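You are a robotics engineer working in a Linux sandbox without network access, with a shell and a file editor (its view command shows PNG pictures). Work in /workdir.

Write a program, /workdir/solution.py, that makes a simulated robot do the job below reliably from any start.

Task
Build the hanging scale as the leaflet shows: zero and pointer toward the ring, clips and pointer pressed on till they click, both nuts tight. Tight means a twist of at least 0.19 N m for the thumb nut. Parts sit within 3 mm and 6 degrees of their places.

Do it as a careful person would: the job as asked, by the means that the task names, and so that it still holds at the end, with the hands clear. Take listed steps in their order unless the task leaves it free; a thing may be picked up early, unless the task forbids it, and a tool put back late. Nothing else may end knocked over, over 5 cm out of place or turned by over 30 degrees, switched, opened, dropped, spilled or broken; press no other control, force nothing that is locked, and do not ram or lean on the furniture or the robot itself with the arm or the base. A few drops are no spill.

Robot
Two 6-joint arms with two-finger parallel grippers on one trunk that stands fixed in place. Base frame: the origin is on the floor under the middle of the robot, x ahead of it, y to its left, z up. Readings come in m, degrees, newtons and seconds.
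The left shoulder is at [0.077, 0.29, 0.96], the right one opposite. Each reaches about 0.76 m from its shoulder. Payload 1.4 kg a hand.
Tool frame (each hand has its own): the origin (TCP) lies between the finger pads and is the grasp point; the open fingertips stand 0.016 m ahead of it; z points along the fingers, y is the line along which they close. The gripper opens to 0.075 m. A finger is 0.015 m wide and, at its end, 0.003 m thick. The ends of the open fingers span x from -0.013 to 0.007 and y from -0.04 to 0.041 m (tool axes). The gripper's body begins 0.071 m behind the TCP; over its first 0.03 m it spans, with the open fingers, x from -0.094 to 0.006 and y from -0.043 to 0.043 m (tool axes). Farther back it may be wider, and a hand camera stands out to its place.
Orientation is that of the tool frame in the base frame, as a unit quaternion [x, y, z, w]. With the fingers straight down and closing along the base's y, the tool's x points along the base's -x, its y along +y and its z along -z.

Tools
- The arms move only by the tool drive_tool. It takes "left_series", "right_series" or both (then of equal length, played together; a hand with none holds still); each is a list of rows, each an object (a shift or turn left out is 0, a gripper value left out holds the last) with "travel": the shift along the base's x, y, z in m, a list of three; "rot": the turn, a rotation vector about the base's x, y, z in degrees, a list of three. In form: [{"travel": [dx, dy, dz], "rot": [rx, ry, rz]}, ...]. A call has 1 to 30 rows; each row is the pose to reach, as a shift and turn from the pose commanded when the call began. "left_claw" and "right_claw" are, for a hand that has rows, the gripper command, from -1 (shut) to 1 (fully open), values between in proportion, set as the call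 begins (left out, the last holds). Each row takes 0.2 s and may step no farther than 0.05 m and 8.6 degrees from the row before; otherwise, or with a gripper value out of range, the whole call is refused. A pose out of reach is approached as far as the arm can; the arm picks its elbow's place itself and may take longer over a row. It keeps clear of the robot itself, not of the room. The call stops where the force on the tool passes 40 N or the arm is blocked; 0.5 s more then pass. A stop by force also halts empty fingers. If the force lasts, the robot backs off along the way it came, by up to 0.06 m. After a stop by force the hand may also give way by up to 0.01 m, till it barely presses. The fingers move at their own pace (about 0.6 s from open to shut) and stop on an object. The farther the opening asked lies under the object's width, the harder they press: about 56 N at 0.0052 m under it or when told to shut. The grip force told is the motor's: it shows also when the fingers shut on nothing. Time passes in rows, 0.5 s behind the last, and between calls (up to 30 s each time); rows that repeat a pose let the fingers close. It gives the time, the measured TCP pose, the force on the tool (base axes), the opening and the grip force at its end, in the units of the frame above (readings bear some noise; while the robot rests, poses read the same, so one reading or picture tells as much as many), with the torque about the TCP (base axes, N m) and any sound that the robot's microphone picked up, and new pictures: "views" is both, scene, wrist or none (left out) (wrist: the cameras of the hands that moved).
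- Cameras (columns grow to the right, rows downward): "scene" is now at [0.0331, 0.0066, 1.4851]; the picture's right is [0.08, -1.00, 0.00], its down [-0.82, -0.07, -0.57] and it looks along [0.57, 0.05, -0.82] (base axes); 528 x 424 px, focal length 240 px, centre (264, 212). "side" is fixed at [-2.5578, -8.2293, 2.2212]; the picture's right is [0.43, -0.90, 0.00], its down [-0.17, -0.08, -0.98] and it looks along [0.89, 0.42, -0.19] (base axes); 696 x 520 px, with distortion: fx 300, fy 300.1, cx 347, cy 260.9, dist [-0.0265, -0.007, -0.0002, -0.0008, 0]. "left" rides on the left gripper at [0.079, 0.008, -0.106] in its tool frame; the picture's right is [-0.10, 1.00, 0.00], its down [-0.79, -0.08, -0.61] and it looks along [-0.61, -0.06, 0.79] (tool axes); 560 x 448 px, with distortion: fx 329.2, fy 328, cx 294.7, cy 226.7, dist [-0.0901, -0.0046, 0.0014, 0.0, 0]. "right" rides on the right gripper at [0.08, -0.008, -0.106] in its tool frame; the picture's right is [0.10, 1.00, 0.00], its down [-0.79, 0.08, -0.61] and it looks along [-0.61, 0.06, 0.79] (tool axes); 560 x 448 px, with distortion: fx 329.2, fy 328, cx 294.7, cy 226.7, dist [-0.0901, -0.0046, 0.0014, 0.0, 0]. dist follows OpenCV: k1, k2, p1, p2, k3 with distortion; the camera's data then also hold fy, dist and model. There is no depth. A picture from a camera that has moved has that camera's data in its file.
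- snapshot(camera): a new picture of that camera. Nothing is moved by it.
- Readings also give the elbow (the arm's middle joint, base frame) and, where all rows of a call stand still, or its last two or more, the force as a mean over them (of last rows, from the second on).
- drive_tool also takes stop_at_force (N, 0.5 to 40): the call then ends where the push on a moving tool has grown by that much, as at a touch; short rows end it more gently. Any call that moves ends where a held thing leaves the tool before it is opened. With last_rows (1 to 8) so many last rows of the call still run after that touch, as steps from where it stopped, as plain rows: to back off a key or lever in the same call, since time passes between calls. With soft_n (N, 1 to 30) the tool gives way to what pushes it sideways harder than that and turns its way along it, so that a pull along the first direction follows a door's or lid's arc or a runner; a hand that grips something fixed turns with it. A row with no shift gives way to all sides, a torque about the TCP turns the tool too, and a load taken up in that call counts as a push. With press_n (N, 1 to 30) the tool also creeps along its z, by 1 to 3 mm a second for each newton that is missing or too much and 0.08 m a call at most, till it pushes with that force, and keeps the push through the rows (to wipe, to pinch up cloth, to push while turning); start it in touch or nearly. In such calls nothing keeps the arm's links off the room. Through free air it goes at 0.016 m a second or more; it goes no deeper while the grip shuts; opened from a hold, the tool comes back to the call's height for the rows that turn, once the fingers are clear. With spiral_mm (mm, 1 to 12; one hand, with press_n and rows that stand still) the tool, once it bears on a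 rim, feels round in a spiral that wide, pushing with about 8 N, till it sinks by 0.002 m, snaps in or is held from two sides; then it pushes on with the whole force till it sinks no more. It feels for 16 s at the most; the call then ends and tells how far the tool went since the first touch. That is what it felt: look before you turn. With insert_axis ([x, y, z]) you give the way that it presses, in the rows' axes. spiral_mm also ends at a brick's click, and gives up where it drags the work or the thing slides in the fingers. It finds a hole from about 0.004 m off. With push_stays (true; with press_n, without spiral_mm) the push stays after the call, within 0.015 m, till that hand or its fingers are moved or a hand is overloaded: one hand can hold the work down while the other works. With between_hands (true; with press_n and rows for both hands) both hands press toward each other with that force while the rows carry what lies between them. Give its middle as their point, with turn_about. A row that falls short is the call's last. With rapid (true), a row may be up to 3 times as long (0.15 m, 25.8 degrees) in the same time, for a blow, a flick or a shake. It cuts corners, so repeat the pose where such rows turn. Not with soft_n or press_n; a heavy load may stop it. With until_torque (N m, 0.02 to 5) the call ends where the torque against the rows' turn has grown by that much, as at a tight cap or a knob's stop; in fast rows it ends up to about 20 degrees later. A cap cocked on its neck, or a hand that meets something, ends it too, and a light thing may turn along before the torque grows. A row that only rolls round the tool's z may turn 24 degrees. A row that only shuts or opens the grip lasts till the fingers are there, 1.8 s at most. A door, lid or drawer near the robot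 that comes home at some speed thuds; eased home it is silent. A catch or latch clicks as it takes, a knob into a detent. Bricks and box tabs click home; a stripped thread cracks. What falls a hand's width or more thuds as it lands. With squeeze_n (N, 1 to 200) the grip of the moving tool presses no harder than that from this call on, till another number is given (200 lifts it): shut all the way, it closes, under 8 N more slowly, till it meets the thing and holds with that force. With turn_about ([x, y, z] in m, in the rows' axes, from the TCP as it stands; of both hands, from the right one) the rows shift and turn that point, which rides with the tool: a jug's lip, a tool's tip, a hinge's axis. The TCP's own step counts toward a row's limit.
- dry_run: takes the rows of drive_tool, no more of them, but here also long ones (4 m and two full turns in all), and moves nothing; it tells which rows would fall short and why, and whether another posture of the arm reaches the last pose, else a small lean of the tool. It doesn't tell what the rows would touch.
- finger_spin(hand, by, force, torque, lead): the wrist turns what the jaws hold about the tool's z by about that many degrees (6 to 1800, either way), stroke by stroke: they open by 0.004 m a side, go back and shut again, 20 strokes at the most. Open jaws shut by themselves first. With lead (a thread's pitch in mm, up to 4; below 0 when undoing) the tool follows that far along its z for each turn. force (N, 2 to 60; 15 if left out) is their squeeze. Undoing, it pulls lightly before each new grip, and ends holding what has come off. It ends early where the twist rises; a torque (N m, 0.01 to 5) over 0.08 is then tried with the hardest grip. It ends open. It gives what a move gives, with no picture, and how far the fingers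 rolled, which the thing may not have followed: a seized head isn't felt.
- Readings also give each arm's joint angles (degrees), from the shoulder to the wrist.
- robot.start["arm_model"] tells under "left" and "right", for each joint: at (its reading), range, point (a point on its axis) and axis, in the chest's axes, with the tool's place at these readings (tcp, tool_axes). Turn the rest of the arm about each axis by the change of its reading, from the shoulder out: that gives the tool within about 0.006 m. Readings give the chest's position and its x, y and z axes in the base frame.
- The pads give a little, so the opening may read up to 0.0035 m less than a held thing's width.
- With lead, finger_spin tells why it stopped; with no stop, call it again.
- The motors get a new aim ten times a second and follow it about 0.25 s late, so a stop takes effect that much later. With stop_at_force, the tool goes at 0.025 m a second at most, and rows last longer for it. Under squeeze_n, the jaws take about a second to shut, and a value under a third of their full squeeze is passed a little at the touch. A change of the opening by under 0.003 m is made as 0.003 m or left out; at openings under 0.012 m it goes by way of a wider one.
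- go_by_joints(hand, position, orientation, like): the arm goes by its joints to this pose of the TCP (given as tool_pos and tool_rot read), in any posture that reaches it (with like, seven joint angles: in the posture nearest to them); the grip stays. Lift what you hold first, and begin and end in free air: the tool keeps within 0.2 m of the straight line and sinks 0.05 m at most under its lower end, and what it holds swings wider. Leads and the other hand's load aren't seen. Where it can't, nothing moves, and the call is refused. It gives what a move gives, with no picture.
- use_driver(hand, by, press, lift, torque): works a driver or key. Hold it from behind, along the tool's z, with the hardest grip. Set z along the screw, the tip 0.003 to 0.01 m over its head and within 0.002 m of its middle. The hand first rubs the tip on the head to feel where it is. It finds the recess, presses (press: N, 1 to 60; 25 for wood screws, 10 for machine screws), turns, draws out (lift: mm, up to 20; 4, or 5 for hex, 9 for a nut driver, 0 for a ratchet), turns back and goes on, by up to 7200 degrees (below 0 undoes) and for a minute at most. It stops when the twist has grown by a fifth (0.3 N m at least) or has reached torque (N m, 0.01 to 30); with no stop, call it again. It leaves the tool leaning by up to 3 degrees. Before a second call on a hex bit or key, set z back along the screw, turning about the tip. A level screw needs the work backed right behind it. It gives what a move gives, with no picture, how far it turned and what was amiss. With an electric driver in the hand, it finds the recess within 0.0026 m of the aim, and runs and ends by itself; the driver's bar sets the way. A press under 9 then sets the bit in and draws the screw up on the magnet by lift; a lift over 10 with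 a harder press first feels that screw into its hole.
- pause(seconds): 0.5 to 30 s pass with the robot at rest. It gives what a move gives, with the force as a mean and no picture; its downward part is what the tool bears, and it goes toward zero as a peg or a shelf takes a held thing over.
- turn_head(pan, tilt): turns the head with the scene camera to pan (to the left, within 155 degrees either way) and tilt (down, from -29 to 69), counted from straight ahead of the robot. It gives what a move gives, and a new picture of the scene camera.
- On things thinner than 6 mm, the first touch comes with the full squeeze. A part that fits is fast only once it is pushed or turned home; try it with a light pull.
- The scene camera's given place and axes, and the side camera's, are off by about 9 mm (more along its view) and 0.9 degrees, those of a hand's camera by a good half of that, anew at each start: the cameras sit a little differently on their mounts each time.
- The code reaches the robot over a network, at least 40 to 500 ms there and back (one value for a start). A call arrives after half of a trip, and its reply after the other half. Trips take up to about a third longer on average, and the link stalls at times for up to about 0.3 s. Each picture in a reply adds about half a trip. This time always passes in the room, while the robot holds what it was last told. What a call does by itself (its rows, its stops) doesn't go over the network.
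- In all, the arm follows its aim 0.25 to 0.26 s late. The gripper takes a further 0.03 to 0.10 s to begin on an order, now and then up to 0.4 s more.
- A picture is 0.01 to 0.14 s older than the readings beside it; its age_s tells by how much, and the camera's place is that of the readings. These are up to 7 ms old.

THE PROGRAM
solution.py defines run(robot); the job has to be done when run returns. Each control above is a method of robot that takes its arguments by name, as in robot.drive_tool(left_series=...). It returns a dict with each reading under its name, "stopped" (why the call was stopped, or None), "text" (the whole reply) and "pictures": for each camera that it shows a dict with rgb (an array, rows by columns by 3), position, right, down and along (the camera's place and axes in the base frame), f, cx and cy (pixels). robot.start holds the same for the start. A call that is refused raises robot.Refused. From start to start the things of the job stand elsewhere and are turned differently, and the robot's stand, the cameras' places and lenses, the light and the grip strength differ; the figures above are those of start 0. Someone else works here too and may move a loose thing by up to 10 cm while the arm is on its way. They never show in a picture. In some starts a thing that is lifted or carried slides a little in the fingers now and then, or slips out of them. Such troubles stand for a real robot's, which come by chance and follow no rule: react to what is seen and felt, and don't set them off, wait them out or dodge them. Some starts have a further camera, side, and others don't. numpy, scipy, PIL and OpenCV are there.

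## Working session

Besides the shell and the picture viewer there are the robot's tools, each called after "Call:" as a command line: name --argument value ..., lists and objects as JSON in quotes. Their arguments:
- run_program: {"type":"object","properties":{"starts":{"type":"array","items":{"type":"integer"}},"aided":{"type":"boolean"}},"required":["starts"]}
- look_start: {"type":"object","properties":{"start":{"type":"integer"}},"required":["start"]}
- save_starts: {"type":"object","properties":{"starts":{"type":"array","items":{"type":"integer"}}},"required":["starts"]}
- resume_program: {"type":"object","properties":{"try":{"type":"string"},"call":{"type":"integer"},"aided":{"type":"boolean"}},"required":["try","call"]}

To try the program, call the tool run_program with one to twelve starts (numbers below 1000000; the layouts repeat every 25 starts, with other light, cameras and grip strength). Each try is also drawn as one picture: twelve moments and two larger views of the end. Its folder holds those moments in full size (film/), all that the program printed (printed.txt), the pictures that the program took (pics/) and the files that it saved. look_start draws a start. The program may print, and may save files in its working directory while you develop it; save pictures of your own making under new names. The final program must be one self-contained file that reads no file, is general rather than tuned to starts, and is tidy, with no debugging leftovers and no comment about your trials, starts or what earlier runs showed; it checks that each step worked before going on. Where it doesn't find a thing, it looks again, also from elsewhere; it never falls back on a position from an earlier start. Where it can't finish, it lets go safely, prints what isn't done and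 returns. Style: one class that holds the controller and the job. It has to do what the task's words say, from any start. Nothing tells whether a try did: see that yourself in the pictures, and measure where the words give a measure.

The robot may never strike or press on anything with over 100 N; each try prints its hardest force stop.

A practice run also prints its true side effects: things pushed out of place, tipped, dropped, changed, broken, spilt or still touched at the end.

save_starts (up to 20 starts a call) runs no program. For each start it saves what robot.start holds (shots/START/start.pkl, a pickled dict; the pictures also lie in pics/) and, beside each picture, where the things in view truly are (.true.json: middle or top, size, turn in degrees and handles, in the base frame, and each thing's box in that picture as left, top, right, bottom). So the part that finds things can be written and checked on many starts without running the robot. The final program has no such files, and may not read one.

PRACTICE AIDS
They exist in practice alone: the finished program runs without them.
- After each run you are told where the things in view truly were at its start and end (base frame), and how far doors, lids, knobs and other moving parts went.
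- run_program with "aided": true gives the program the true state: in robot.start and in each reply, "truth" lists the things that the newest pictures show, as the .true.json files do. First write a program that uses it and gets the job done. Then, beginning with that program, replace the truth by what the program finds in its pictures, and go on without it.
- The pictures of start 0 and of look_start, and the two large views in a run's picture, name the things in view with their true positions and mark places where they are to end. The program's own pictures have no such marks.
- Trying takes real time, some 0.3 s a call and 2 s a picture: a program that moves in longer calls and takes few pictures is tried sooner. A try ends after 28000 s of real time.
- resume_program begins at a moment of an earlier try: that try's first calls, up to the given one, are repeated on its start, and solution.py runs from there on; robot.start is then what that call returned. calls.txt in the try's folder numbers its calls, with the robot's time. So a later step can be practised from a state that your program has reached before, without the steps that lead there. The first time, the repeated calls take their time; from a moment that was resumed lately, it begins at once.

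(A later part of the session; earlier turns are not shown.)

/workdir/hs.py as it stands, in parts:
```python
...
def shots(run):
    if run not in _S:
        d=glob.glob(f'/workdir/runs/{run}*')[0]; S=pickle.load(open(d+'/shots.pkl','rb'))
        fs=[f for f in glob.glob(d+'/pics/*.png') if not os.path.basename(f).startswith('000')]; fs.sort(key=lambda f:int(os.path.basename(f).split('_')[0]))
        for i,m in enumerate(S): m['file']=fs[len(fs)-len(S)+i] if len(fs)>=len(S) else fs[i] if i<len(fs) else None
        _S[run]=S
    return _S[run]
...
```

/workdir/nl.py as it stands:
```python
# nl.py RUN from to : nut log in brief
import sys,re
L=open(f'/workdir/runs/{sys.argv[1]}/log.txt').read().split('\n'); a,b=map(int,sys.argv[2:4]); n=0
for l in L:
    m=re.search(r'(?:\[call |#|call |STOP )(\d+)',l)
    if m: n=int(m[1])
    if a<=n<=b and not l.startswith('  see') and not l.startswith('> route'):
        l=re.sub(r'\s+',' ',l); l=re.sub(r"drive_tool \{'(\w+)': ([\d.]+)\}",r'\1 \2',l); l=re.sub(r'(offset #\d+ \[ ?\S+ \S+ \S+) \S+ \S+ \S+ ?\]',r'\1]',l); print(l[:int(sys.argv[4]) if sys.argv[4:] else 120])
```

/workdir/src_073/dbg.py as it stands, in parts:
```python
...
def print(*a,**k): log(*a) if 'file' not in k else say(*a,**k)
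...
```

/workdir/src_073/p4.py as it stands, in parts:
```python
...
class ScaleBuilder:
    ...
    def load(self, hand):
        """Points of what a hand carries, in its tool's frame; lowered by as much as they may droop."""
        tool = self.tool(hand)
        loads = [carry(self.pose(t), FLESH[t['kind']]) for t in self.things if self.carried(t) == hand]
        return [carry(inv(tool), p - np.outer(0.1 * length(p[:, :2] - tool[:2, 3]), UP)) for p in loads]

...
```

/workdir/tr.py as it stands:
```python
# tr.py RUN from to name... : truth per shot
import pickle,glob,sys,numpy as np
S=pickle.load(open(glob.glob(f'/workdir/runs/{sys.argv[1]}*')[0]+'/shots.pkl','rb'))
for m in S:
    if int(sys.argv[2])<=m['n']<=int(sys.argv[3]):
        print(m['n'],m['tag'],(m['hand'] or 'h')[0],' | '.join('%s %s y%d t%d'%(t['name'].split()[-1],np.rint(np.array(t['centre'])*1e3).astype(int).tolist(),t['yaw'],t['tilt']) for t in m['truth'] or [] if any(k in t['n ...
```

```bash
cd /workdir && python nl.py 073_start218 452 800 130 | grep -v "^<route\|^ grip\|^> draw\|^ lower\|^<" | awk '!/offset/{print; n=0} /offset/{if(n++<2)print}' | head -90; python nl.py 073_start218 1330 1420 130 | grep -v "^<route\|^ grip\|^> draw\|^ lower\|^<" | head -50
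```

```text
 call 452 stop_at_force 25 l [378.2 36.5 825.7] F [-18.3 -9.9 -2.1] w 19.4 57.1 
> put bridge [call 452]
 note 453 left hand out of reach, approached as far as the arm can: row 18 (row 18: joint 4 at its end (1 is at the shoulder); sho
> seek_case [call 461]
> seek_case [call 473]
> fit_part bridge 0 [call 476]
> take bridge [call 476]
> insert bridge [call 487]
 offset #490 [-1.9 -3.9 49.3] true [-2.3 -3.8 52. 1. 1. ]
 offset #492 [-0.7 -0.2 49.2] true [-1.4 0.3 52. 1. 1. ]
 call 495 press_n 4 l [361.8 15.8 779.3] F [ 1.1 -0.7 7.6] w 19.0 57.1 
 offset #496 [ 0.5 -0.5 -2.3] true [0. 0. 0. 0. 1.]
RELEASE bridge #499 est [0. 0. 0.] true [0. 0. 0. 0. 0.]
CHECKPOINT insert ('bridge', 0) 499 t=820
> fit_part clip 0 [call 499]
> take clip [call 499]
> put clip [call 511]
> take clip [call 519]
> insert clip [call 530]
 offset #532 [ 1.3 -2.8 49.] true [ 2.1 -3.1 49. 0. 1. ]
 offset #534 [ 2. -1.5 44.9] true [ 2.5 -1.7 45. 0. 1. ]
 call 558 press_n 4 l [392.7 66.3 786.1] F [-2.8 0.9 6.5] w 14.5 56.7 
 offset #559 [-1.1 0.4 1.5] true [ 0.5 -0.5 1. 0. 0. ]
 note 560 heard: snap
 bear 560 [ -0. -0. -10.] moved [ 0.5 0.6 -1.1 0.6 -0.2 0.1] F [-1.8 1.1 3.8] heard: snap
RELEASE clip #563 est [0. 0. 0.] true [ 0.5 -0.5 0. 0. 0. ]
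CHECKPOINT insert ('clip', 0) 563 t=899
> fit_part clip 1 [call 563]
> take clip [call 563]
> seek clip [call 565]
add clip [319.8 552.3 747.5] h88.5 t89.7 #567
> take clip [call 567]
> put clip [call 576]
> take clip [call 584]
> put clip [call 595]
> take clip [call 603]
> take clip [call 605]
> put clip [call 617]
> take clip [call 626]
> put clip [call 637]
> take clip [call 646]
> insert clip [call 656]
 offset #658 [-3.3 2.2 48.1] true [-4.4 2.9 46. -0. 0. ]
 offset #662 [ 0.6 -1.4 43.1] true [-0. -0.3 42. -0. 0. ]
 call 683 press_n 4 r [329.6 -30.8 786.2] F [ 0.4 -0.9 7.6] w 14.5 57.1 
 offset #684 [ 1.2 -0.9 2.7] true [ 0.8 0.2 1. -0. 1. ]
 note 685 heard: snap
 bear 685 [ -0. -0. -10.] moved [ 0.6 0.1 -0.6 0.1 0.2 -0.1] F [-5.1 -4.1 2.3] heard: snap
RELEASE clip #688 est [0. 0. 0.] true [-0. -0.3 0. -0. 0. ]
CHECKPOINT insert ('clip', 1) 688 t=1074
> fit_part dial 0 [call 688]
> take dial [call 688]
> put dial [call 698]
> take dial [call 707]
> insert dial [call 718]
 offset #721 [ 23.4 -61.3 37.9] true [ 22.9 -61.2 36.5 0. 0. ]
 offset #723 [ 2.5 -0.9 28.2] true [ 0. 0. 26.5 0. 0. ]
 call 750 press_n 4 r [356. 20.2 821.3] F [-3.6 -4.2 5.2] w 25.2 56.6 
 offset #751 [ 5.5 -2.3 23.4] true [ 5.2 -2.7 22.5 0. 2. ]
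 offset #754 [-1.7 0.7 20.6] true [-0.8 -0.5 19.5 0. 4. ]
 note 767 right hand out of reach, approached as far as the arm can: row 2 (row 2: joint 4 at its end (1 is at the shoulder); shor
 note 768 right hand out of reach, approached as far as the arm can: row 2 (row 2: joint 4 at its end (1 is at the shoulder); shor
 note 769 right hand out of reach, approached as far as the arm can: row 2 (row 2: joint 4 at its end (1 is at the shoulder); shor
 offset #770 [ 0.7 1.1 11.7] true [ 0. 0. 11.5 2. 11. ]
 note 771 right hand out of reach, approached as far as the arm can: row 3 (row 3: joint 4 at its end (1 is at the shoulder); shor
 note 772 right hand out of reach, approached as far as the arm can: row 1 (row 1: joint 4 at its end (1 is at the shoulder); shor
 STOP 773 drive_tool stopped in row 2 (right hand): the force on the tool passed its limit at 45 N (the readings are from after th
 note 773 right hand out of reach, approached as far as the arm can: row 2 (row 2: joint 4 at its end (1 is at the shoulder); shor
Trying again: the hand met something, or lost its load.
> empty_hands [call 773]
 call 774 stop_at_force 25 r [384.1 40. 824.6] F [-3. -7. -2.8] w 25.0 57.8 
> put dial [call 774]
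 note 775 right hand out of reach, approached as far as the arm can: row 2 (row 2: joint 4 at its end (1 is at the shoulder); shor
 note 776 right hand out of reach, approached as far as the arm can: row 1 (row 1: joint 4 at its end (1 is at the shoulder); shor
 note 777 right hand out of reach, approached as far as the arm can: row 1 (row 1: joint 4 at its end (1 is at the shoulder); shor
> seek_case [call 786]
> fit_part dial 0 [call 789]
> take dial [call 789]
> insert dial [call 799]
> insert dial [call 1335]
 offset #1338 [ 59.5 -20. 39.1] true [ 57.6 -19.5 37.5 1. 1. ]
 offset #1340 [-0.8 0.4 30.9] true [-2.8 0.5 29.5 1. 1. ]
 offset #1343 [-0.8 0.2 21.2] true [-2.8 0.5 19.5 1. 0. ]
 offset #1345 [-0.1 -0.6 20.7] true [-1.4 0.2 18.5 0. 1. ]
 call 1346 press_n 4 r [370. 22.3 799.4] F [-2. -2.7 6.7] w 25.2 57.4 
 offset #1347 [-1.8 -0.7 0.2] true [-1.4 0.2 -0.5 1. 0. ]
RELEASE dial #1350 est [-0.1 -1.1 -0.5] true [ 0.6 -0.8 -0.5 0. 0. ]
CHECKPOINT insert ('dial', 0) 1350 t=1858
> fit_part pointer 0 [call 1350]
> take pointer [call 1350]
> insert pointer [call 1361]
 offset #1363 [ 1.1 -5.4 20.] true [ 1.7 -5.4 21. 1. 2. ]
 offset #1365 [-1.3 -1.2 17.5] true [-0.7 -0.8 18. 0. 2. ]
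 offset #1367 [-0.4 -0.9 17.2] true [-0.5 0.6 18. 0. 2. ]
 offset #1370 [-0.4 0.9 11.9] true [-1.1 1.4 12. 0. 2. ]
 offset #1374 [ 0.9 0.8 10.3] true [ 1.1 1.8 11. 0. 1. ]
 offset #1378 [-1.1 0.5 13.5] true [-1.1 1.4 14. 0. 2. ]
 offset #1382 [ 0.6 -0.7 12.3] true [ 0.1 -0.2 13. 0. 1. ]
 offset #1386 [ 0.4 -0.6 10.4] true [ 0.1 -0.2 11. 0. 1. ]
 call 1390 press_n 4 r [368.7 23.3 807.7] F [-2. -1.3 4.6] w 15.0 56.9 
 offset #1391 [ 0.9 -1.1 -5.7] true [ 0.9 0.4 -5. 0. 1. ]
 bear 1392 [ -0. -0. -10.] moved [-0.8 0.7 0. 0.1 0.3 0.1] F [4.1 3.1 4.5] 
 bear 1393 [ -0. -0. -18.] moved [ 0.7 -0.4 -0.4 -0.1 0.1 -0.1] F [-7.3 -5.5 3.9] 
 bear 1394 [ -0. -0. -26.] moved [-0.8 0.7 -0. 0.1 -0. -0. ] F [-6.2 -6.5 2.7] 
 bear 1395 [ -0. -0. -26.] moved [-0.1 0.2 -0.1 -0. -0. -0.1] F [1.7 0.6 5.1] 
Trying again: the pointer does not click.
> empty_hands [call 1395]
 call 1396 stop_at_force 25 r [367.8 24.1 832.2] F [ 1.1 0.7 -2.2] w 15.0 56.9 
> put pointer [call 1396]
> seek_case [call 1404]
> fit_part pointer 0 [call 1407]
> take pointer [call 1407]
> insert pointer [call 1419]
```

```bash
cd /workdir && awk '/> take bridge \[call 377/{f=1} f' runs/073_start218/log.txt | sed 's/  */ /g' | cut -c1-130 | head -28; python tr.py 073_start218 378 392 bridge; python ov.py 073_start218 2 600 386:bridge 390:bridge
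```

```text
> take bridge [call 377]
 see #380 l bridge 0.87 154 [ 0.9 3.5 -1.7 2.6 5.5 1.3]
 see #380 l bridge 0.91 208 [ 0.7 3.5 -1.8 2.6 7.9 1.4]
 see #380 l bridge 0.81 143 [ 1.4 2.1 1. 2.3 -28.6 0. ]
 see #383 l bridge 0.83 197 [ 0.5 -0.6 0.2 -0.1 0.1 -0.2]
 see #383 l bridge 0.7 197 [-0.7 -0.8 0.4 -1.1 29.7 1.1]
 see #383 l bridge 0.76 176 [ 1.5 -0.3 1.2 0. -29.8 -2. ]
 lower left -0.4 Fz 4.0
 grip w 19.4
 see #387 l bridge 0.22 54 [ 0.2 0.1 0.1 0. 0. -0.4]
 see #387 l bridge 0.85 213 [ 2.1 -1.9 -0.2 -0. 0. -0.8]
< take True
> insert bridge [call 387]
 see #390 l bridge 0.4 105 [-0.1 -0.1 -0.2 0. -0. 0.1]
 see #390 l bridge 0.77 196 [-0.4 1.8 -0.2 -0. 0. 0.3]
 see #390 l case 0.52 876 [ 0.4 -0.5 -0.4 0.1 -0.9 -0.4]
 see #390 l case 0.52 871 [ 0.5 -0.5 -0.5 0.1 -1. -0.4]
 see #390 l case 0.34 610 [ 0.6 -0.5 -0.7 -0. -0.9 4.4]
 see #390 l case 0.37 635 [ 0.6 -0.5 -0.7 -0.1 -1. -4.3]
 see #390 l case 0.3 527 [ 0.5 -0.5 -0.8 0. -0.8 9.3]
 see #390 l case 0.29 512 [ 0.5 -0.5 -0.8 -0.3 -0.9 -10. ]
 offset #390 [-4.2 -2.9 54.5 -1. -0.7 0.7] true [-5.7 -2.2 59. 1. 18. ]
 see #392 l bridge 0.77 196 [-0.4 -0.1 -0.1 -0. -0. -0. ]
 see #392 l case 0.51 870 [-0.9 -0.8 0.1 0.6 -0.1 -0.1]
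 see #392 l case 0.53 886 [-1.1 -0.7 0.6 1.4 -0.4 -0. ]
 see #392 l case 0.32 561 [-0.7 -0.7 -0.5 0.2 -0.2 4.8]
 see #392 l case 0.36 612 [-0.7 -0.7 -0.4 0.2 -0.2 -3.8]
 see #392 l case 0.29 507 [-0.7 -0.7 -0.4 0.3 -0.1 9.4]
380 take l bridge [420, 542, 760] y-90 t0
383 take l bridge [420, 542, 760] y-90 t0
387 take l bridge [420, 540, 787] y-91 t1
390 insert l bridge [365, 18, 824] y60 t18
392 insert l bridge [366, 12, 819] y59 t19
```

View /workdir/v/a.png

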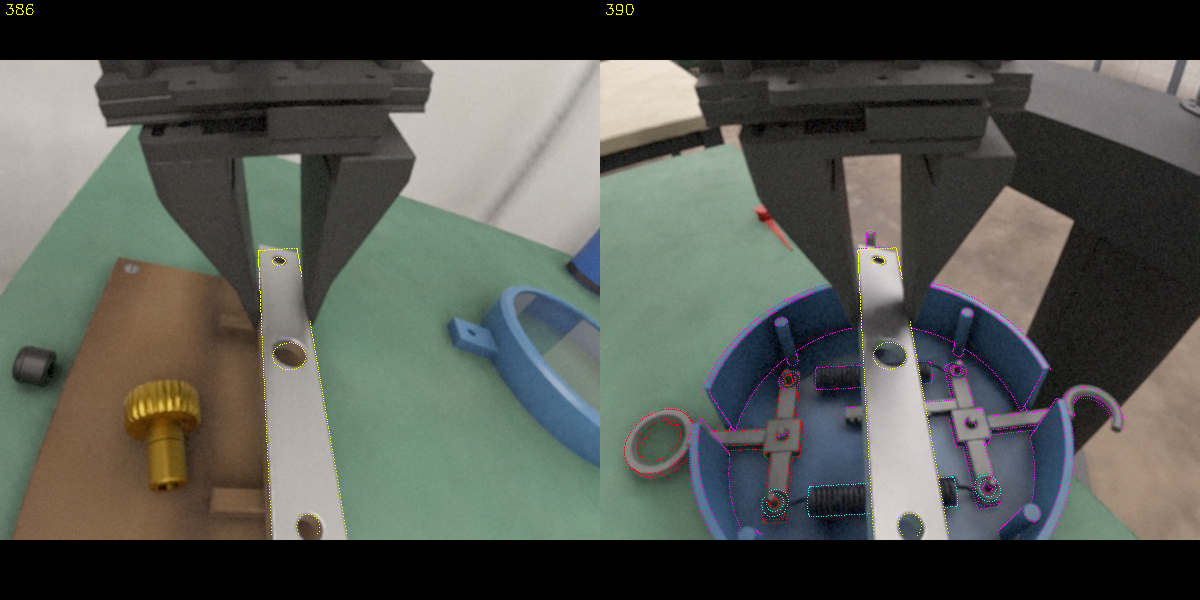

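```bash
cd /workdir && python tr.py 073_start218 374 412 bridge case pinion hanger; python - <<'E'
import pickle,numpy as np
np.set_printoptions(precision=3,suppress=True,linewidth=200)
S=pickle.load(open('/workdir/runs/073_start218/shots.pkl','rb'))
for m in S:
    if m['n'] in (387,390,392):
        print(m['n'],m['opening']); print(m['camera']); print([ (k,T[:3,3],T[:3,2]) for k,T,h,se in m['poses'] if k in('bridge','case')]); print([t for t in m['truth'] if t['name'] in('bearing bridge','scale case')])
E
ls runs/073_start218/pics | wc -l; cat off.py | head -40
```

```text
374 insert l hanger [443, -36, 752] y-120 t0 | pinion [363, 11, 774] y-150 t1 | bridge [420, 542, 760] y-90 t0 | case [364, 12, 773] y-121 t0
377 insert l hanger [443, -36, 752] y-120 t0 | pinion [364, 11, 774] y-150 t0 | bridge [420, 542, 760] y-90 t0 | case [364, 12, 773] y-121 t0
380 take l hanger [443, -36, 752] y-120 t0 | pinion [364, 11, 774] y-150 t0 | bridge [420, 542, 760] y-90 t0
383 take l hanger [443, -36, 752] y-120 t0 | pinion [364, 11, 774] y-150 t0 | bridge [420, 542, 760] y-90 t0
387 take l hanger [443, -36, 752] y-120 t0 | pinion [364, 11, 774] y-150 t0 | bridge [420, 540, 787] y-91 t1
390 insert l hanger [443, -36, 752] y-120 t0 | pinion [364, 11, 774] y-150 t0 | bridge [365, 18, 824] y60 t18 | case [364, 12, 773] y-121 t0
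392 insert l hanger [443, -36, 752] y-120 t0 | pinion [364, 11, 774] y-150 t0 | bridge [366, 12, 819] y59 t19 | case [364, 12, 773] y-121 t0
396 insert l hanger [443, -36, 752] y-120 t0 | pinion [364, 11, 774] y-150 t0 | bridge [364, 12, 819] y59 t19 | case [364, 12, 773] y-121 t0
399 insert l hanger [443, -36, 752] y-120 t0 | pinion [364, 11, 774] y-150 t0 | bridge [364, 12, 812] y59 t19 | case [364, 12, 773] y-121 t0
403 insert l hanger [443, -36, 752] y-120 t0 | pinion [364, 11, 774] y-150 t0 | bridge [364, 13, 811] y59 t19 | case [364, 12, 773] y-121 t0
406 insert l hanger [443, -36, 752] y-120 t0 | pinion [364, 11, 774] y-150 t0 | bridge [365, 11, 812] y59 t19 | case [364, 12, 773] y-121 t0
408 insert l hanger [444, -36, 752] y-120 t0 | pinion [364, 12, 774] y-151 t1 | bridge [364, 13, 794] y60 t19 | case [364, 12, 773] y-121 t0
412 insert l hanger [444, -36, 752] y-120 t0 | pinion [364, 12, 774] y-153 t1 | bridge [363, 12, 794] y60 t22 | case [364, 12, 773] y-121 t0
387 0.0194
[[-0.946 -0.18   0.27   0.378]
 [ 0.09   0.652  0.753  0.461]
 [-0.312  0.736 -0.6    0.883]
 [ 0.     0.     0.     1.   ]]
[('case', array([0.362, 0.012, 0.742]), array([0.021, 0.009, 1.   ])), ('bridge', array([0.42 , 0.549, 0.782]), array([-0.332, -0.055,  0.942]))]
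[{'name': 'bearing bridge', 'centre': [0.42, 0.54, 0.787], 'size': [0.136, 0.02, 0.006], 'yaw': -91.0, 'tilt': 1, 'foot_top_z': [0.784, 0.791]}]
390 0.0194
[[ 0.824 -0.383 -0.419  0.412]
 [-0.567 -0.56  -0.604  0.084]
 [-0.003  0.735 -0.678  0.93 ]
 [ 0.     0.     0.     1.   ]]
[('case', array([0.362, 0.012, 0.742]), array([0.021, 0.009, 1.   ])), ('bridge', array([0.363, 0.016, 0.818]), array([0.027, 0.008, 1.   ]))]
[{'name': 'bearing bridge', 'centre': [0.365, 0.018, 0.824], 'size': [0.136, 0.02, 0.006], 'yaw': 60.0, 'tilt': 18, 'foot_top_z': [0.816, 0.832]}, {'name': 'scale case', 'centre': [0.364, 0.012, 0.773], 'size': [0.236, 0.171, 0.066], 'yaw': -121.0, 'tilt': 0, 'foot_top_z': [0.74, 0.806]}]
392 0.0194
[[ 0.816 -0.401 -0.416  0.411]
 [-0.578 -0.552 -0.601  0.077]
 [ 0.012  0.731 -0.682  0.926]
 [ 0.     0.     0.     1.   ]]
[('case', array([0.363, 0.012, 0.741]), array([0.006, 0.007, 1.   ])), ('bridge', array([0.363, 0.011, 0.813]), array([0.011, 0.011, 1.   ]))]
[{'name': 'bearing bridge', 'centre': [0.366, 0.012, 0.819], 'size': [0.136, 0.02, 0.006], 'yaw': 59.0, 'tilt': 19, 'foot_top_z': [0.811, 0.828]}, {'name': 'scale case', 'centre': [0.364, 0.012, 0.773], 'size': [0.236, 0.171, 0.066], 'yaw': -121.0, 'tilt': 0, 'foot_top_z': [0.74, 0.806]}]
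976
import os,glob,json,sys
_cwd=os.getcwd()
exec(''.join(open(f).read() for f in sorted(glob.glob('/workdir/src/p*.py')))+open('/workdir/src/dbg.py').read().replace("open('log.txt', 'w')","sys.stdout"))
def unpack(v):
    v=dict(v); rgb=cv2.imdecode(v['rgb'],-1); R=v['read']
    w=make_view(dict(f=v['K'][0,0],fy=v['K'][1,1],cx=v['K'][0,2],cy=v['K'][1,2],dist=v['dist'],rgb=rgb,position=R[:3,3],right=R[:3,0],down=R[:3,1],along=R[:3,2]))
    return dict(v,**w,fingers=v['hand'] and finger_solids(v['hand'],v['opening']))
_G={}
def blank(cls=None):
    s=object.__new__(cls or ScaleBuilder)
    if not _G: _G.update({k:make_grasps(k) for k in PINCHES})
    s.grasps=_G; s.seats={}; s.kept=[]; s.views=[]; s.edge=np.float32(CHART[[0,0,-1,-1],[0,-1,-1,0]]); s.tall=np.zeros(MAP_SIZE,bool); s.top,s.unseen=np.ones((2,*CHART.shape[:2]),bool); s.counts={m:np.zeros(CHART.shape[:2]) for m in('bench','wood','paper')}; return s
def survey(run,views=True):
    d=pickle.load(open(f'/workdir/runs/{run}/survey.pkl','rb')); s=blank(); s.__dict__.update(d['state'])
    if 'given_root' not in d['state']:
        s.given_root=dict(s.root)
        if s.sightings: s.calibrate(); s.calibrate()
    if views: s.views=[dict(unpack(v),n=i) for i,v in enumerate(d['views'])]
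    return s
def truth(start):
    out=[]
    for f in glob.glob(f'/workdir/shots/{start%25}/pics/*.true.json')+glob.glob(f'/workdir/extra/{start%25}.json'):
        d=json.load(open(f))
        for t in d['things'] if isinstance(d,dict) else d:
            if not any(u['name']==t['name'] and u['centre']==t['centre'] for u in out): out.append(t)
    return out
def draw(s,v,items,scale=1,gamma=1.4,centre=None,half=None,size=None):
    """items: (kind or solids, world pose)"""
    im=(255*(v['rgb'][...,::-1]/255.)**(1/gamma)).astype(np.uint8); Ci=inv(v['camera'] if 'camera' in v else s.camera(v)); pts=[]
    items=[(SHAPES[k] if isinstance(k,str) else k,Ci@T) for k,T in items]
    for k,(solids,T) in enumerate(items):
        e=edges(v,solids,T,[it for j,it in enumerate(items) if j!=k]+[(v['fingers'],inv(s.mount[v['hand']]))],2.)
        pts.append(project(v,carry(T,e['P'])) if e else np.zeros((0,2)))
    x0=y0=0
    if size:
        if centre is None:
            p=pts[0] if len(pts[0]) else np.array([[0,0],[560,448]]); centre=(p.max(0)+p.min(0))/2; half=half or int((p.max(0)-p.min(0)).max()/2+15)
        x0,y0=int(centre[0])-half,int(centre[1])-half
        im=cv2.copyMakeBorder(im,400,400,400,400,0)[y0+400:y0+400+2*half,x0+400:x0+400+2*half]; scale=size/(2*half)
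        im=cv2.resize(im,(size,size),interpolation=cv2.INTER_CUBIC)
```

```bash
cd /workdir && cat > bt.py <<'E'
import pickle,glob,numpy as np,sys
kind,name={'b':('bridge','bearing bridge'),'p':('pointer','scale pointer')}[sys.argv[1]]
for d in sorted(glob.glob('runs/06[3-7]_*')+glob.glob('runs/07[03]_*')):
    S=pickle.load(open(d+'/shots.pkl','rb')); out=[]
    for a,m in zip(S,S[1:]):
        h=[T for k,T,hd,se in m['poses'] if k==kind and hd]; p=[T for k,T,hd,se in a['poses'] if k==kind and not hd]
        if h and p and m['tag']=='take':
            t=[t for t in m['truth'] or [] if t['name']==name]; t0=[t for t in a['truth'] or [] if t['name']==name]
            T=h[0]; out.append('#%d est roll %.0f pitch %.0f, true %s->%s'%(m['n'],np.degrees(np.arcsin(T[2,1])),np.degrees(np.arcsin(T[2,0])),t0[0]['tilt'] if t0 else '?',t[0]['tilt'] if t else '?'))
    print(d[5:],'L%d'%(int(d[-3:])%25),' | '.join(out))
E
python bt.py b; grep -n "route.*bridge\|add bridge" runs/073_start218/log.txt | head; sed -n '/^def propped/,/^def find_zero/p' src/p2.py; sed -n '/def resting/,/def seating/p' src/p6.py
```

```text
063_start137 L12 #496 est roll 0 pitch 1, true 0->0 | #518 est roll 3 pitch 1, true 0->0
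063_start138 L13 #379 est roll 1 pitch 1, true 0->0
063_start139 L14 #537 est roll -2 pitch 6, true 7->7 | #559 est roll 1 pitch 1, true 0->0
063_start140 L15 #471 est roll 1 pitch -0, true 0->0 | #490 est roll 1 pitch 2, true 0->1
063_start141 L16 #387 est roll -2 pitch 1, true 0->0
063_start143 L18 #349 est roll -0 pitch 1, true 0->0
063_start145 L20 #494 est roll -0 pitch -6, true 7->7 | #514 est roll 0 pitch 0, true 0->1
063_start146 L21 #370 est roll -0 pitch -0, true 0->1
063_start148 L23 #321 est roll -2 pitch -6, true 7->7
063_start149 L24 #433 est roll 1 pitch 1, true 0->0 | #455 est roll -0 pitch -1, true 0->0
063_start150 L0 #418 est roll -0 pitch 1, true 0->0
063_start151 L1 #316 est roll -1 pitch 1, true 0->0
064_start152 L2 #404 est roll -0 pitch 1, true 0->0
064_start153 L3 #420 est roll 1 pitch -5, true 5->5 | #440 est roll -1 pitch -1, true 0->0
064_start154 L4 #340 est roll 0 pitch 8, true 7->7 | #360 est roll 3 pitch 1, true 0->0
064_start156 L6 #410 est roll -5 pitch 1, true 0->1
064_start157 L7 #394 est roll -1 pitch 1, true 0->0
064_start158 L8 #368 est roll -0 pitch 1, true 0->0
064_start159 L9 
064_start160 L10 #380 est roll -0 pitch 7, true 7->7
064_start161 L11 #387 est roll -2 pitch 7, true 7->7
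064_start167 L17 #357 est roll -0 pitch 1, true 0->0
064_start169 L19 #438 est roll -0 pitch 1, true 0->1 | #457 est roll 2 pitch 1, true 0->0
064_start172 L22 #422 est roll -0 pitch 1, true 0->0
065_start162 L12 #363 est roll 0 pitch 1, true 0->1
065_start163 L13 #357 est roll 0 pitch 1, true 0->0
065_start164 L14 #495 est roll -2 pitch 6, true 7->7 | #516 est roll -1 pitch -1, true 0->0
065_start165 L15 
065_start166 L16 
065_start168 L18 #318 est roll -1 pitch 1, true 0->0
065_start170 L20 #394 est roll 0 pitch -7, true 7->7
065_start171 L21 #352 est roll -0 pitch -0, true 0->0
065_start173 L23 #363 est roll -0 pitch -7, true 7->7
065_start177 L2 #421 est roll -2 pitch 1, true 0->0
065_start181 L6 #393 est roll -0 pitch 1, true 0->0
065_start184 L9 
066_start175 L0 #594 est roll -0 pitch 1, true 0->0
066_start176 L1 #479 est roll 5 pitch 1, true 0->0
066_start178 L3 #352 est roll 0 pitch 4, true 5->5
066_start179 L4 #330 est roll 0 pitch 8, true 7->7 | #349 est roll 0 pitch 1, true 0->0
066_start182 L7 #421 est roll 1 pitch 1, true 0->0 | #443 est roll -1 pitch -1, true 0->0 | #463 est roll 5 pitch 1, true 0->1
066_start183 L8 #339 est roll -0 pitch 1, true 0->0
066_start185 L10 #310 est roll -0 pitch 7, true 7->7
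066_start186 L11 #362 est roll -2 pitch 7, true 7->7
066_start192 L17 #332 est roll -14 pitch 3, true 0->0 | #409 est roll 1 pitch -0, true 0->0
066_start194 L19 #358 est roll -1 pitch -0, true 0->0 | #377 est roll 0 pitch -1, true 0->0
066_start197 L22 #661 est roll -0 pitch 1, true 0->0
066_start199 L24 #395 est roll 1 pitch 1, true 0->0 | #415 est roll -1 pitch -1, true 0->0
067_start187 L12 #389 est roll 1 pitch 1, true 0->0
067_start188 L13 #403 est roll 2 pitch 0, true 0->0 | #422 est roll 0 pitch 0, true 0->0 | #441 est roll -0 pitch -0, true 0->0
067_start189 L14 #503 est roll 3 pitch -8, true 7->7 | #523 est roll -0 pitch -1, true 0->0
067_start190 L15 
067_start191 L16 #343 est roll 0 pitch 0, true 0->0
067_start193 L18 #384 est roll -1 pitch 1, true 0->0 | #406 est roll 0 pitch -1, true 0->0
067_start195 L20 
067_start196 L21 #363 est roll 0 pitch -0, true 0->0
067_start198 L23 #304 est roll -0 pitch -6, true 7->7
067_start202 L2 #362 est roll -1 pitch 1, true 0->0
067_start206 L6 #396 est roll -2 pitch 1, true 0->0
067_start209 L9 #378 est roll -0 pitch 1, true 0->0
070_start200 L0 #536 est roll -0 pitch 1, true 0->0
070_start201 L1 #376 est roll 6 pitch 1, true 0->1 | #395 est roll 0 pitch -1, true 0->0
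070_start203 L3 #404 est roll 2 pitch -5, true 5->5 | #424 est roll -1 pitch -1, true 0->1
070_start204 L4 #419 est roll -1 pitch 7, true 7->7
070_start207 L7 #374 est roll 0 pitch 1, true 0->0 | #395 est roll -0 pitch 1, true 0->0
070_start208 L8 #311 est roll -8 pitch -0, true 0->0
070_start210 L10 #376 est roll -1 pitch 8, true 7->7
070_start211 L11 #453 est roll -2 pitch 7, true 7->7
070_start212 L12 #358 est roll -2 pitch 1, true 0->0
070_start213 L13 #359 est roll 1 pitch 0, true 0->0
070_start214 L14 #486 est roll -2 pitch 6, true 7->7 | #507 est roll 0 pitch 1, true 0->1
070_start215 L15 #444 est roll 1 pitch 0, true 0->0 | #466 est roll 2 pitch 1, true 0->0
073_start216 L16 #407 est roll -1 pitch 0, true 0->0
073_start217 L17 #412 est roll -0 pitch 1, true 0->2
073_start218 L18 #387 est roll -19 pitch 3, true 0->1 | #487 est roll -0 pitch 1, true 0->0
073_start219 L19 #379 est roll -1 pitch 1, true 0->0 | #402 est roll 3 pitch 1, true 0->1
073_start220 L20 #383 est roll 0 pitch -6, true 7->7
073_start221 L21 #336 est roll -0 pitch -0, true 0->1
073_start222 L22 #420 est roll -11 pitch 2, true 0->1
073_start223 L23 #297 est roll 1 pitch 6, true 7->7
073_start224 L24 #332 est roll -0 pitch 1, true 0->1
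073_start225 L0 
073_start226 L1 
073_start227 L2 #369 est roll -2 pitch 0, true 0->0
55:add bridge [418.5 546.8 758.1] h90.0 t25.2 #61
456:> route bridge [call 377]
458:> route bridge [call 377]
668:> route bridge [call 476]
670:> route bridge [call 476]
def propped(kind, T, ground):
    """The pose in which a part would lean on what lies under it."""
    p = carry(T, FLESH[kind])
    arms, lack = np.c_[np.ones(len(p)), (p - p.mean(0))[:, :2]], ground[cells(p[:, :2])] - p[:, 2]
    rise, dx, dy = linprog((1, 0, 0), -arms, -lack, bounds=[(-1, 1), (-0.6, 0.6), (-0.6, 0.6)]).x
    lean = np.array([dy, -dx, 0]) @ T[:3, :3] * (1, kind != 'spring', 0)
    return frame(p.mean(0) + rise * UP, T[:3, :3]) @ twist(np.r_[0, 0, 0, lean]) @ frame(-FLESH[kind].mean(0))


def alike(kind, T):
    """The poses of a part that can't be told from T. A round part on its side has its x axis level."""
    if kind in TWO_WAYS:
        return T @ turn('z', [0, 180])
    if kind not in ROUND:
        return T[None]
    if abs(T[2, 2]) > 0.94:
        return T @ turn('z', np.arange(0, 360, 15))
    return T @ turn('z', np.degrees(np.arctan2(-T[2, 0], T[2, 1])) + np.array([0, 180]))


def tilted(kind, T, tilt):
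    """A round part, turned about its middle till its axis is so many degrees from upright."""
    axis = unit(T[:3, 2] * (1, 1, 0) + (1e-9, 0, 0)) * np.sin(tilt * DEG) + UP * np.cos(tilt * DEG)
    return frame(middle(kind, T), Rot.align_vectors([axis], [T[:3, 2]])[0].as_matrix() @ T[:3, :3]) @ frame(-MIDDLE[kind])


def rests(kind, step):
    """The ways a part can lie on a level top, with its middle over the origin; headings go by so many degrees."""
    turns = turn('z', np.arange(0, 180 if kind in TWO_WAYS + ('case', 'board') else 360, step))
    if kind in ROUND:
        turns = np.vstack([turns[:None if tilt % 180 else 1] @ turn('x', tilt) for tilt in ROUND[kind]])
    poses = turns @ frame(-MIDDLE[kind])
    poses[:, 2, 3] -= (poses[:, 2, :3] @ POINTS[kind].T).min(1) + poses[:, 2, 3]
    return poses


# ---------------------------------------------------------------- finding parts by their colour and outline

HUES = {'bench': (0, 0), 'blue': (-0.19, 0.59), 'grey': (0.33, 0.22), 'wood': (0.68, -0.15), 'brass': (0.72, -0.9), 'red': (1.4, 0.1)}
GREYS = {'black': (-9, 0.1), 'steel': (-9, 0.9), 'zinc': (0.1, 9), 'paper': (0.2, 9)}  # brightness beside the bench's
DULL = ('black', 'steel', 'zinc', 'wood')


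def coloured(view, material):
    """The pixels of a view that may be of a material. Colours are judged against the green of the bench."""
    if 'hue' not in view:
        L = np.log(cv2.GaussianBlur(view['rgb'].astype(np.float32), (0, 0), 0.8) + 6)
        green = L[(L[..., 1] - L[..., 0] > 0.17) & (L[..., 1] - L[..., 2] > 0.03)]
        L -= np.median(green, 0) if len(green) > 2000 else np.median(L) + np.array([0.1, 0.45, 0.25])
        chroma, light = L[..., ::2] - L[..., 1:2], L.mean(2)
        apart = np.array([length(chroma - np.float32(h)) for h in HUES.values()])
        apart[0] = 2 * apart[0] + (light < -0.9)
        view.update(hue=np.uint8(apart.argmin(0)), light=np.int8(30 * light.clip(-4, 4)))
    low, high = 30 * np.array(GREYS.get(material, (-9, 9)))
    return (view['hue'] == list(HUES).index('grey' if material in GREYS else material)) & (view['light'] > low) & (view['light'] < high)


def stencil(view, kind, T):
    """A part's outline, to score a picture by: positive on its main colour, negative just around. Also its corner's pixel."""
    blocks = [(b, 1 + (s['material'] != SHAPES[kind][0]['material'])) for s in SHAPES[kind] for b in s['blocks']]
    uv = project(view, carry(T, POINTS[kind])).clip(-200, 800)
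    corner = uv.min(0).astype(int) - 8
    mask, outlines = np.zeros((uv.max(0) - corner).astype(int)[::-1] + 9, np.uint8), np.int32(np.rint((uv - corner) * 8))
    for (block, value), end in zip(blocks, np.cumsum([len(b) for b, _ in blocks])):
        cv2.fillConvexPoly(mask, cv2.convexHull(outlines[end - len(block):end]), value, shift=3)
    main, around = mask == 1, (cv2.dilate(mask, disc(6)) > 0) & (cv2.dilate(mask, disc(1)) == 0)
    return np.float32(main / max(main.sum(), 1) - around / around.sum()) / 2, corner


def match(view, signs, kind, T, reach):
    """How well a part's outline matches the signs (+1: its colour, -1: another) within reach px; and the pixel of its middle."""
    weights, corner = stencil(view, kind, T)
    size = np.array(weights.shape[::-1]) + 2 * reach
    window = cv2.warpAffine(signs, np.c_[np.eye(2), reach - corner], tuple(size), flags=cv2.INTER_NEAREST)
    _, score, _, at = cv2.minMaxLoc(cv2.matchTemplate(window, weights, cv2.TM_CCORR))
    if kind in BULKY:
        score /= max(np.abs(weights * window[at[1]:, at[0]:][:len(weights), :weights.shape[1]]).sum(), 0.7)
    return score, project(view, carry(T, MIDDLE[kind])) + at - reach


def find_zero(view, T):
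    def resting(self, thing):
        """A thing's pose, raised if it was seen sunk in what it lies on. A round part is laid exactly on that."""
        kind, T = thing['kind'], thing['T']
        if kind not in ROUND:
            points = carry(T, FLESH[kind][FLESH[kind][:, 2] < MM]) if kind == 'bridge' else carry(T, POINTS[kind])
            sunk = np.median(self.ground()[cells(points[:, :2])] - points[:, 2]) * (kind == 'bridge')
            return raised(T, max(0, self.bench - points[:, 2].min(), sunk * (sunk < 10 * MM)))
        T = tilted(kind, T, min(ROUND[kind], key=lambda rest: abs(rest - np.arccos(T[2, 2].clip(-1, 1)) / DEG)))
        sunk = np.median(self.ground()[cells(footprint(kind, T))]) - carry(T, POINTS[kind])[:, 2].min()
        return raised(T, sunk) if -7 * MM < sunk < 12 * MM else thing['T']

    def inward(self):
        """For each square of the chart, how far it lies from the bench's edge."""
        return cv2.distanceTransform(np.uint8(self.top), cv2.DIST_L2, 3) * 4 * CELL

    def reaches(self, xy):
        return np.array([length(xy - self.root[hand][:2]) for hand in HANDS])

    def facing(self, hand, point):
        """The turn from straight ahead to where a point lies for an arm."""
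        return turn('z', np.degrees(np.arctan2(*(point - self.root[hand])[1::-1])))

    def reserved(self, H):
        """A height map with the places added that are to stay free."""
        return np.maximum(np.maximum(H, height_map([(SITE, self.site)], 0)), self.kept)

    def free_places(self, kind, rest, H):
        """Poses in which a part can be put down on the bench with room around it: some for each hand, some for both."""
        wide, inward = kind in HANDLES, self.inward()
        bare = np.uint8((self.bare | wide & (inward < 0.02)) & (H[cells(CHART)] < self.bench + MM))
        room = cv2.distanceTransform(bare, cv2.DIST_L2, 3) * 4 * CELL
        grid = CHART[::2 - wide, ::4]
        grid = grid[(inward[square(grid)] > 0.045) & (self.reaches(grid).min(0) < 0.58)]
        i, j = square(grid[:, None] + footprint(kind, rest))
        room, shared = room[i, j].min(1), self.reaches(grid).max(0) < 0.56
        for margin, borne in ((0.014, 0.72), (0.01, 0.7), (0.005, 0.66)):  # tighter only if no place suits both hands
            free = (room > margin) & (self.top[i, j].mean(1) > borne if wide else inward[i, j].min(1) > 0.02)
            if (free & shared).any() or not wide:
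                break
        merit, picked = np.minimum(room, 0.05) - 0.3 * (np.abs(grid[:, 1]) - 0.45).clip(0), np.zeros((0, 2))
        for most, reach in zip((4, 9, 14), (self.reaches(grid).max(0), *self.reaches(grid))):
            for xy in grid[free][np.argsort((0.3 * np.abs(reach - 0.39) - merit)[free])]:
                if len(picked) < most and (length(picked - xy) > 0.055).all():
                    picked = np.vstack([picked, xy])
        return frame(np.c_[picked, np.full(len(picked), self.bench)]) @ rest

    def stopovers(self, kind, H):
        """Poses on the bench where a part can change hands or grasps: each as its alike poses, and their handling costs."""
        H, stops = cv2.dilate(self.reserved(H), disc(2)), []
        for rest in rests(kind, 30):
            poses = np.array([alike(kind, T) for T in self.free_places(kind, rest, H)])
            if len(poses):
                cost = self.handling(kind, poses.reshape(-1, 4, 4), H)
                stops += zip(poses, np.float32(cost).reshape(*poses.shape[:2], *cost.shape[1:]))
        return stops

    def route(self, thing, final, direct=True, without=()):
        """The first move of the best way to the final costs (by hand and grasp): its cost, hand, grasp, and the part's
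        pose before and after; the last is None if the move is the final one."""
        kind, H = thing['kind'], self.terrain([thing, *without])
        poses = alike(kind, self.resting(thing))
        first, via, straight = self.handling(kind, poses, H) + thing['misses'], final + np.inf, final + (0 if direct else np.inf)
        if kind != 'case' and (first + straight).min() > first.min() + final.min() + STOPOVER:
            stops = self.stopovers(kind, H)
            through = np.array([cost.min(0) for _, cost in stops]).reshape(-1, *final.shape) + thing['misses'] / 2
            for _ in range(3 if kind in ROUND else 2):
                rest = (through + np.minimum(final, via)).min((1, 2)) + STOPOVER
                via = (through + rest[:, None, None]).min(0, initial=np.inf)
        total = first + np.minimum(straight, via)
        i, hand, grasp = np.unravel_index(total.argmin(), total.shape)
        goal = None
        if via[hand, grasp] < straight[hand, grasp]:
            goals, costs = stops[(through[:, hand, grasp] + rest).argmin()]
            goal = goals[costs[:, hand, grasp].argmin()]
        return total.min(), HANDS[hand], grasp, poses[i], goal

    def in_the_way(self, thing, spots):
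        """Whether a loose part lies too near to the scale, for each of some poses of the case."""
        x, y = np.abs((inv(spots) @ np.pad(footprint(thing['kind'], thing['T']), ((0, 0), (0, 2)), constant_values=1).T)[:, :2]).swapaxes(0, 1)
        return ((np.hypot(x, y) < 0.108) | (x < 0.03) & (y < 0.152) | (y < 0.032) & (x < 0.138)).any(1)

    def work_spot(self, steps):
        """The pose of the case on the bench that suits these steps best."""
        loose = self.loose()
        H = self.terrain(loose + [self.case])
        grid = CHART[::2, ::4][self.inward()[::2, ::4] > 0.06]
        grid = grid[(self.reaches(grid).min(0) < 0.52) & (self.reaches(grid).max(0) < 0.7)]
        grid = grid[self.level() | (length(grid - self.case['T'][:2, 3]) > 0.19)]
        spots = (frame(np.c_[grid, np.full(len(grid), self.bench)])[:, None] @ turn('z', np.arange(0, 360, 15))).reshape(-1, 4, 4)
        shape = np.vstack([POINTS['case']] + [carry(SEATS[kind][0], POINTS[kind]) for kind in ('hook bar', 'hanger')])
        spots = spots[clearance(cv2.dilate(H, disc(7)), spots, shape[length(shape[:, :2]) > 0.084] + 0.5 * MM * UP) > 0]
        cost = (0.085 - self.inward()[square(spots[:, :2, 3])]).clip(0) / 0.012
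        cost += CLEARING * sum(self.in_the_way(thing, spots) for thing in loose)
        for kind, seat in steps:
            takes = [self.handling(kind, alike(kind, self.resting(t)), H).min(0) for t in loose if t['kind'] == kind]
            take = takes[seat % len(takes)]
            take = np.minimum(take - min(take.min(), 99), STOPOVER + 2)
            for n in range(0, len(spots), 100):
                some = spots[n:n + 100]
                cost[n:n + 100] += np.minimum((self.seating(kind, seat, some) + take).min((1, 2, 3)), 99)
                if kind == 'nut':
                    stud = (some @ SEATS[kind][seat])[:, :2, 3]
                    overhang = cv2.distanceTransform(np.uint8(~self.top), cv2.DIST_L2, 3)[square(stud)] * 4 * CELL
                    cost[n:n + 100] += np.minimum(self.spinning(seat, some).min((1, 2, 3)), 30) + overhang / 0.02
        best = np.argsort(cost)[:400]
        cost = cost[best] + (self.handling('case', self.resting(self.case)[None], H) + self.handling('case', spots[best], H)).min((1, 2))
        for (kind, seat), push in product(steps, turn('z', [0, 90, 180, 270])[:, :3, 0] * 0.01):  # the case may get pushed a little
            if kind == 'nut':
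                cost += 2 * np.isinf(self.spinning(seat, frame(push) @ spots[best]).min((1, 2, 3)))
        if not np.isfinite(cost.min(initial=np.inf)):
            raise RuntimeError('there is no place to work at')
        return spots[best[cost.argmin()]]

    def nips(self, thing, most):
        """Ways to close the fingers round a small part however it lies: cost, hand, tool pose and opening.

        One fingertip may be higher than the other by at most that share of the part's height."""
        kind, T, H, ground = thing['kind'], self.resting(thing), self.terrain([thing]), self.ground()
        centre, tall, tight, loose = middle(kind, T), np.ptp(carry(T, POINTS[kind])[:, 2]), cv2.dilate(H, disc(1)), cv2.dilate(H, disc(4))
        for hand, short in product(HANDS, (0, 0.15, 0.3, 0.45) if kind == 'nut' else (0, 0.15)):
            tools = self.facing(hand, centre) @ PRODS
            line = unit(tools[:, :3, 1] * (1, 1, 0))
            span, along = line @ (carry(T, POINTS[kind]) - centre).T, np.abs(line @ T[:3, 2])
            tools[:, :3, 3] = centre + line * (span.max(1) + span.min(1))[:, None] / 2 - tools[:, :3, :3] @ (TIP + (short * tall - 3 * MM) * UP)
            openings = np.ptp(span, axis=1) + SPARE
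            aslant = np.abs(tools[:, 2, 1]) * (openings - 7 * MM) / tall
            cost = 3 * np.maximum(self.strain(hand, tools), self.strain(hand, raised(tools, 0.025))) + (slant(tools, UP) / 45) ** 2
            cost += np.where(aslant < most, 12 * aslant ** 2, np.inf) + 30 * short ** 2 + 12 * along * (1 - along)
            for k in np.argsort(cost)[:min(np.isfinite(cost).sum(), 150)]:
                points = gripper_points(openings[k], 6)
                tool = raised(tools[k:k + 1], max(MM - clearance(ground, tools[k:k + 1], points[points[:, 2] > 0])[0], 0))
                if clearance(tight, tool, points)[0] > 0:
                    yield cost[k] + 1.5 * (clearance(loose, tool, points)[0] < 0), hand, tool[0], openings[k]

    def landing(self, thing, hand, tool, opening):
        """A pose, at the same slant as this one, in which the tool can set a nipped part down in easy reach; or None."""
        kind, T = thing['kind'], self.resting(thing)
        H = cv2.dilate(self.reserved(self.terrain([thing])), disc(6))
        rest = frame(-np.r_[middle(kind, T)[:2], carry(T, POINTS[kind])[:, 2].min()]) @ T
        places = self.free_places(kind, rest, H) @ inv(rest)
        tools = (places[:, None] @ turn('z', np.arange(0, 360, 15)) @ rest @ inv(T) @ tool).reshape(-1, 4, 4)
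        cost = self.strain(hand, tools) + 20 * np.abs(self.reaches(tools[:, :2, 3]).min(0) - 0.4)
        cost[clearance(H, tools, gripper_points(opening)) < 0] = np.inf
        return tools[cost.argmin()] if np.isfinite(cost).any() else None

    def rakes(self, thing):
        """Ways to pull a small part in under fingers that slant over it, as drags() gives them. One that rolls follows half the way."""
        kind, T, H, points = thing['kind'], self.resting(thing), cv2.dilate(self.terrain([thing]), disc(1)), gripper_points(0, 2)
        own, top = height_map([(SHAPES[kind], T)], self.bench), carry(T, POINTS[kind])
        top, centre = top[top[:, 2] > top[:, 2].max() - 2.5 * MM], middle(kind, T)
        for hand, beyond in product(HANDS, (12 * MM, 8 * MM, 4 * MM)):
            tools = self.facing(hand, centre) @ PRODS
            tools = tools[(slant(tools, UP) > 45) & (np.abs(tools[:, 2, :2]).min(1) < 0.25)]
            ways = unit(tools[:, :3, 2] * (1, 1, 0))
            far = top.mean(0) + ways * ((ways @ (top - top.mean(0)).T).max(1, keepdims=True) + beyond)
            tools[:, :3, 3] = far - tools[:, :3, :3] @ (TIP - (3 * MM, 0, 0))
            tools = raised(tools, -clearance(own, tools, points))
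            cost = 3 * self.strain(hand, tools) + 10 * np.abs(tools[:, 2, :2]).min(1) - beyond / (2 * MM) + 8
            for k in np.nonzero(np.isfinite(cost))[0]:
                rolls = length(np.cross(T[:3, 2] * (1, 1, 0), ways[k])) > 0.7
                for way in (2 * beyond + 6 * MM,) if rolls else (0.02, 0.035, 0.05):
                    path, after = frame(np.outer(np.linspace(0, -way, 8), ways[k])) @ tools[k], frame(-ways[k] * way / (1 + rolls)) @ T
                    if clearance(H, path, points).min() > 0 and (H[cells(footprint(kind, after))] < own.max() - 0.01).all():
                        yield hand, path[0], path[-1], after, cost[k]

    def drags(self, thing):
        """Ways to draw a part along under a fingertip: hand, the tool's first and last pose, the part's pose after, cost.

        A bridge that leans on something is drawn off it."""
        kind, T = thing['kind'], self.resting(thing)
        H, slope, leaning = cv2.dilate(self.terrain([thing]), disc(3)), unit(T[:3, 2] * (1, 1, 0) + 1e-9), kind == 'bridge' and T[2, 2] < 0.95
        if leaning:
            T = frame((*middle(kind, T)[:2], carry(T, POINTS[kind])[:, 2].min())) @ turn('z', heading(T))
        own = height_map([(SHAPES[kind][:1 if kind == 'spring' else None], T)], self.bench)
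        wide, points = cv2.dilate(H, disc(5)), gripper_points(0)
        wide += np.where(wide > self.bench + MM, 8 * MM, 2 * MM)
        tips, body, margin = points[points[:, 2] > 0.011], points[points[:, 2] < -0.053], 0.03 if kind in ROUND else 0.05

        def risk(tools):
            return np.where(clearance(H, tools, points) > 0, 4.0 * (clearance(wide, tools, body) < 0), np.inf)

        def crowded(pose):
            return (H[cells(footprint(kind, pose))] > carry(T, POINTS[kind])[:, 2].min() + 3 * MM).mean()

        handles = carry(T, EYES if kind == 'spring' else np.unique([p[:3] for p in PINCHES[kind] + HANDLES.get(kind, [])], axis=0) * MM)
        handles[:, 2] = np.maximum(cv2.dilate(own, disc(3)), self.ground() + 1.5 * MM)[cells(handles[:, :2])]
        for hand in HANDS:
            for handle in handles[length(handles - self.root[hand]) < 0.8]:
                tools, way = self.facing(hand, handle) @ PRODS, heading(self.facing(hand, handle))
                lows = tips @ np.swapaxes(tools[:, :3, :3], 1, 2)
                low = lows[..., 2] < lows[..., 2].min(1, keepdims=True) + MM
                tools[:, :3, 3] = handle - (lows * low[..., None]).sum(1) / low.sum(1)[:, None]
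                cost = self.strain(hand, tools) + (slant(tools, UP) / 45) ** 2 + 5 * sum(length(p - handle) < 0.025 for p in thing['drawn'])
                tools, cost = tools[np.isfinite(cost)], cost[np.isfinite(cost)]
                near = np.where(clearance(own, tools, points) > -1.5 * MM, risk(tools), np.inf)
                order = np.argsort(cost + near)[:min(np.isfinite(near).sum(), 12)]
                tools, cost, near = tools[order], cost[order], near[order]
                for angle in np.radians(way + 180 + np.arange(-90, 91, 22.5)) if len(tools) else ():
                    step, after, at, worst = 0.015 * np.array([np.cos(angle), np.sin(angle), 0]), T, handle, near
                    if leaning and step @ slope > 0.013:
                        yield hand, tools[0], frame(step) @ tools[0], frame(step) @ T, cost[0] + near[0]
                    for n in () if leaning else range(1, 11):
                        after, at, ends = trailed(kind, after, at, step), at + step, frame(n * step) @ tools
                        worst = np.where(np.isfinite(self.strain(hand, ends)), np.maximum(worst, risk(ends)), np.inf)
                        if np.isinf(worst).all() or crowded(after) > crowded(T) * (n < 3) or not self.on_bench(middle(kind, after), margin):
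                            break
                        if n % 2 == 0 and not crowded(after):
                            k = (cost + worst).argmin()
                            yield hand, tools[k], ends[k], after, cost[k] + worst[k] + 0.1 * n

    def remoteness(self, H):
        """For each square of the chart, how far a part has to be drawn from there, round obstacles, to be in easy reach."""
        steps = np.where(cv2.dilate(H[cells(CHART)], disc(6)) > self.bench + 3 * MM, 4, 1) * 4 * CELL
        far = np.where(self.reaches(CHART).min(0) < 0.56, 0, 9.0)
        for _ in range(80):
            far = np.minimum(far, np.minimum(cv2.erode(far, disc(1)) + steps, cv2.erode(far, np.ones((3, 3))) + 1.4 * steps))
        return far
```

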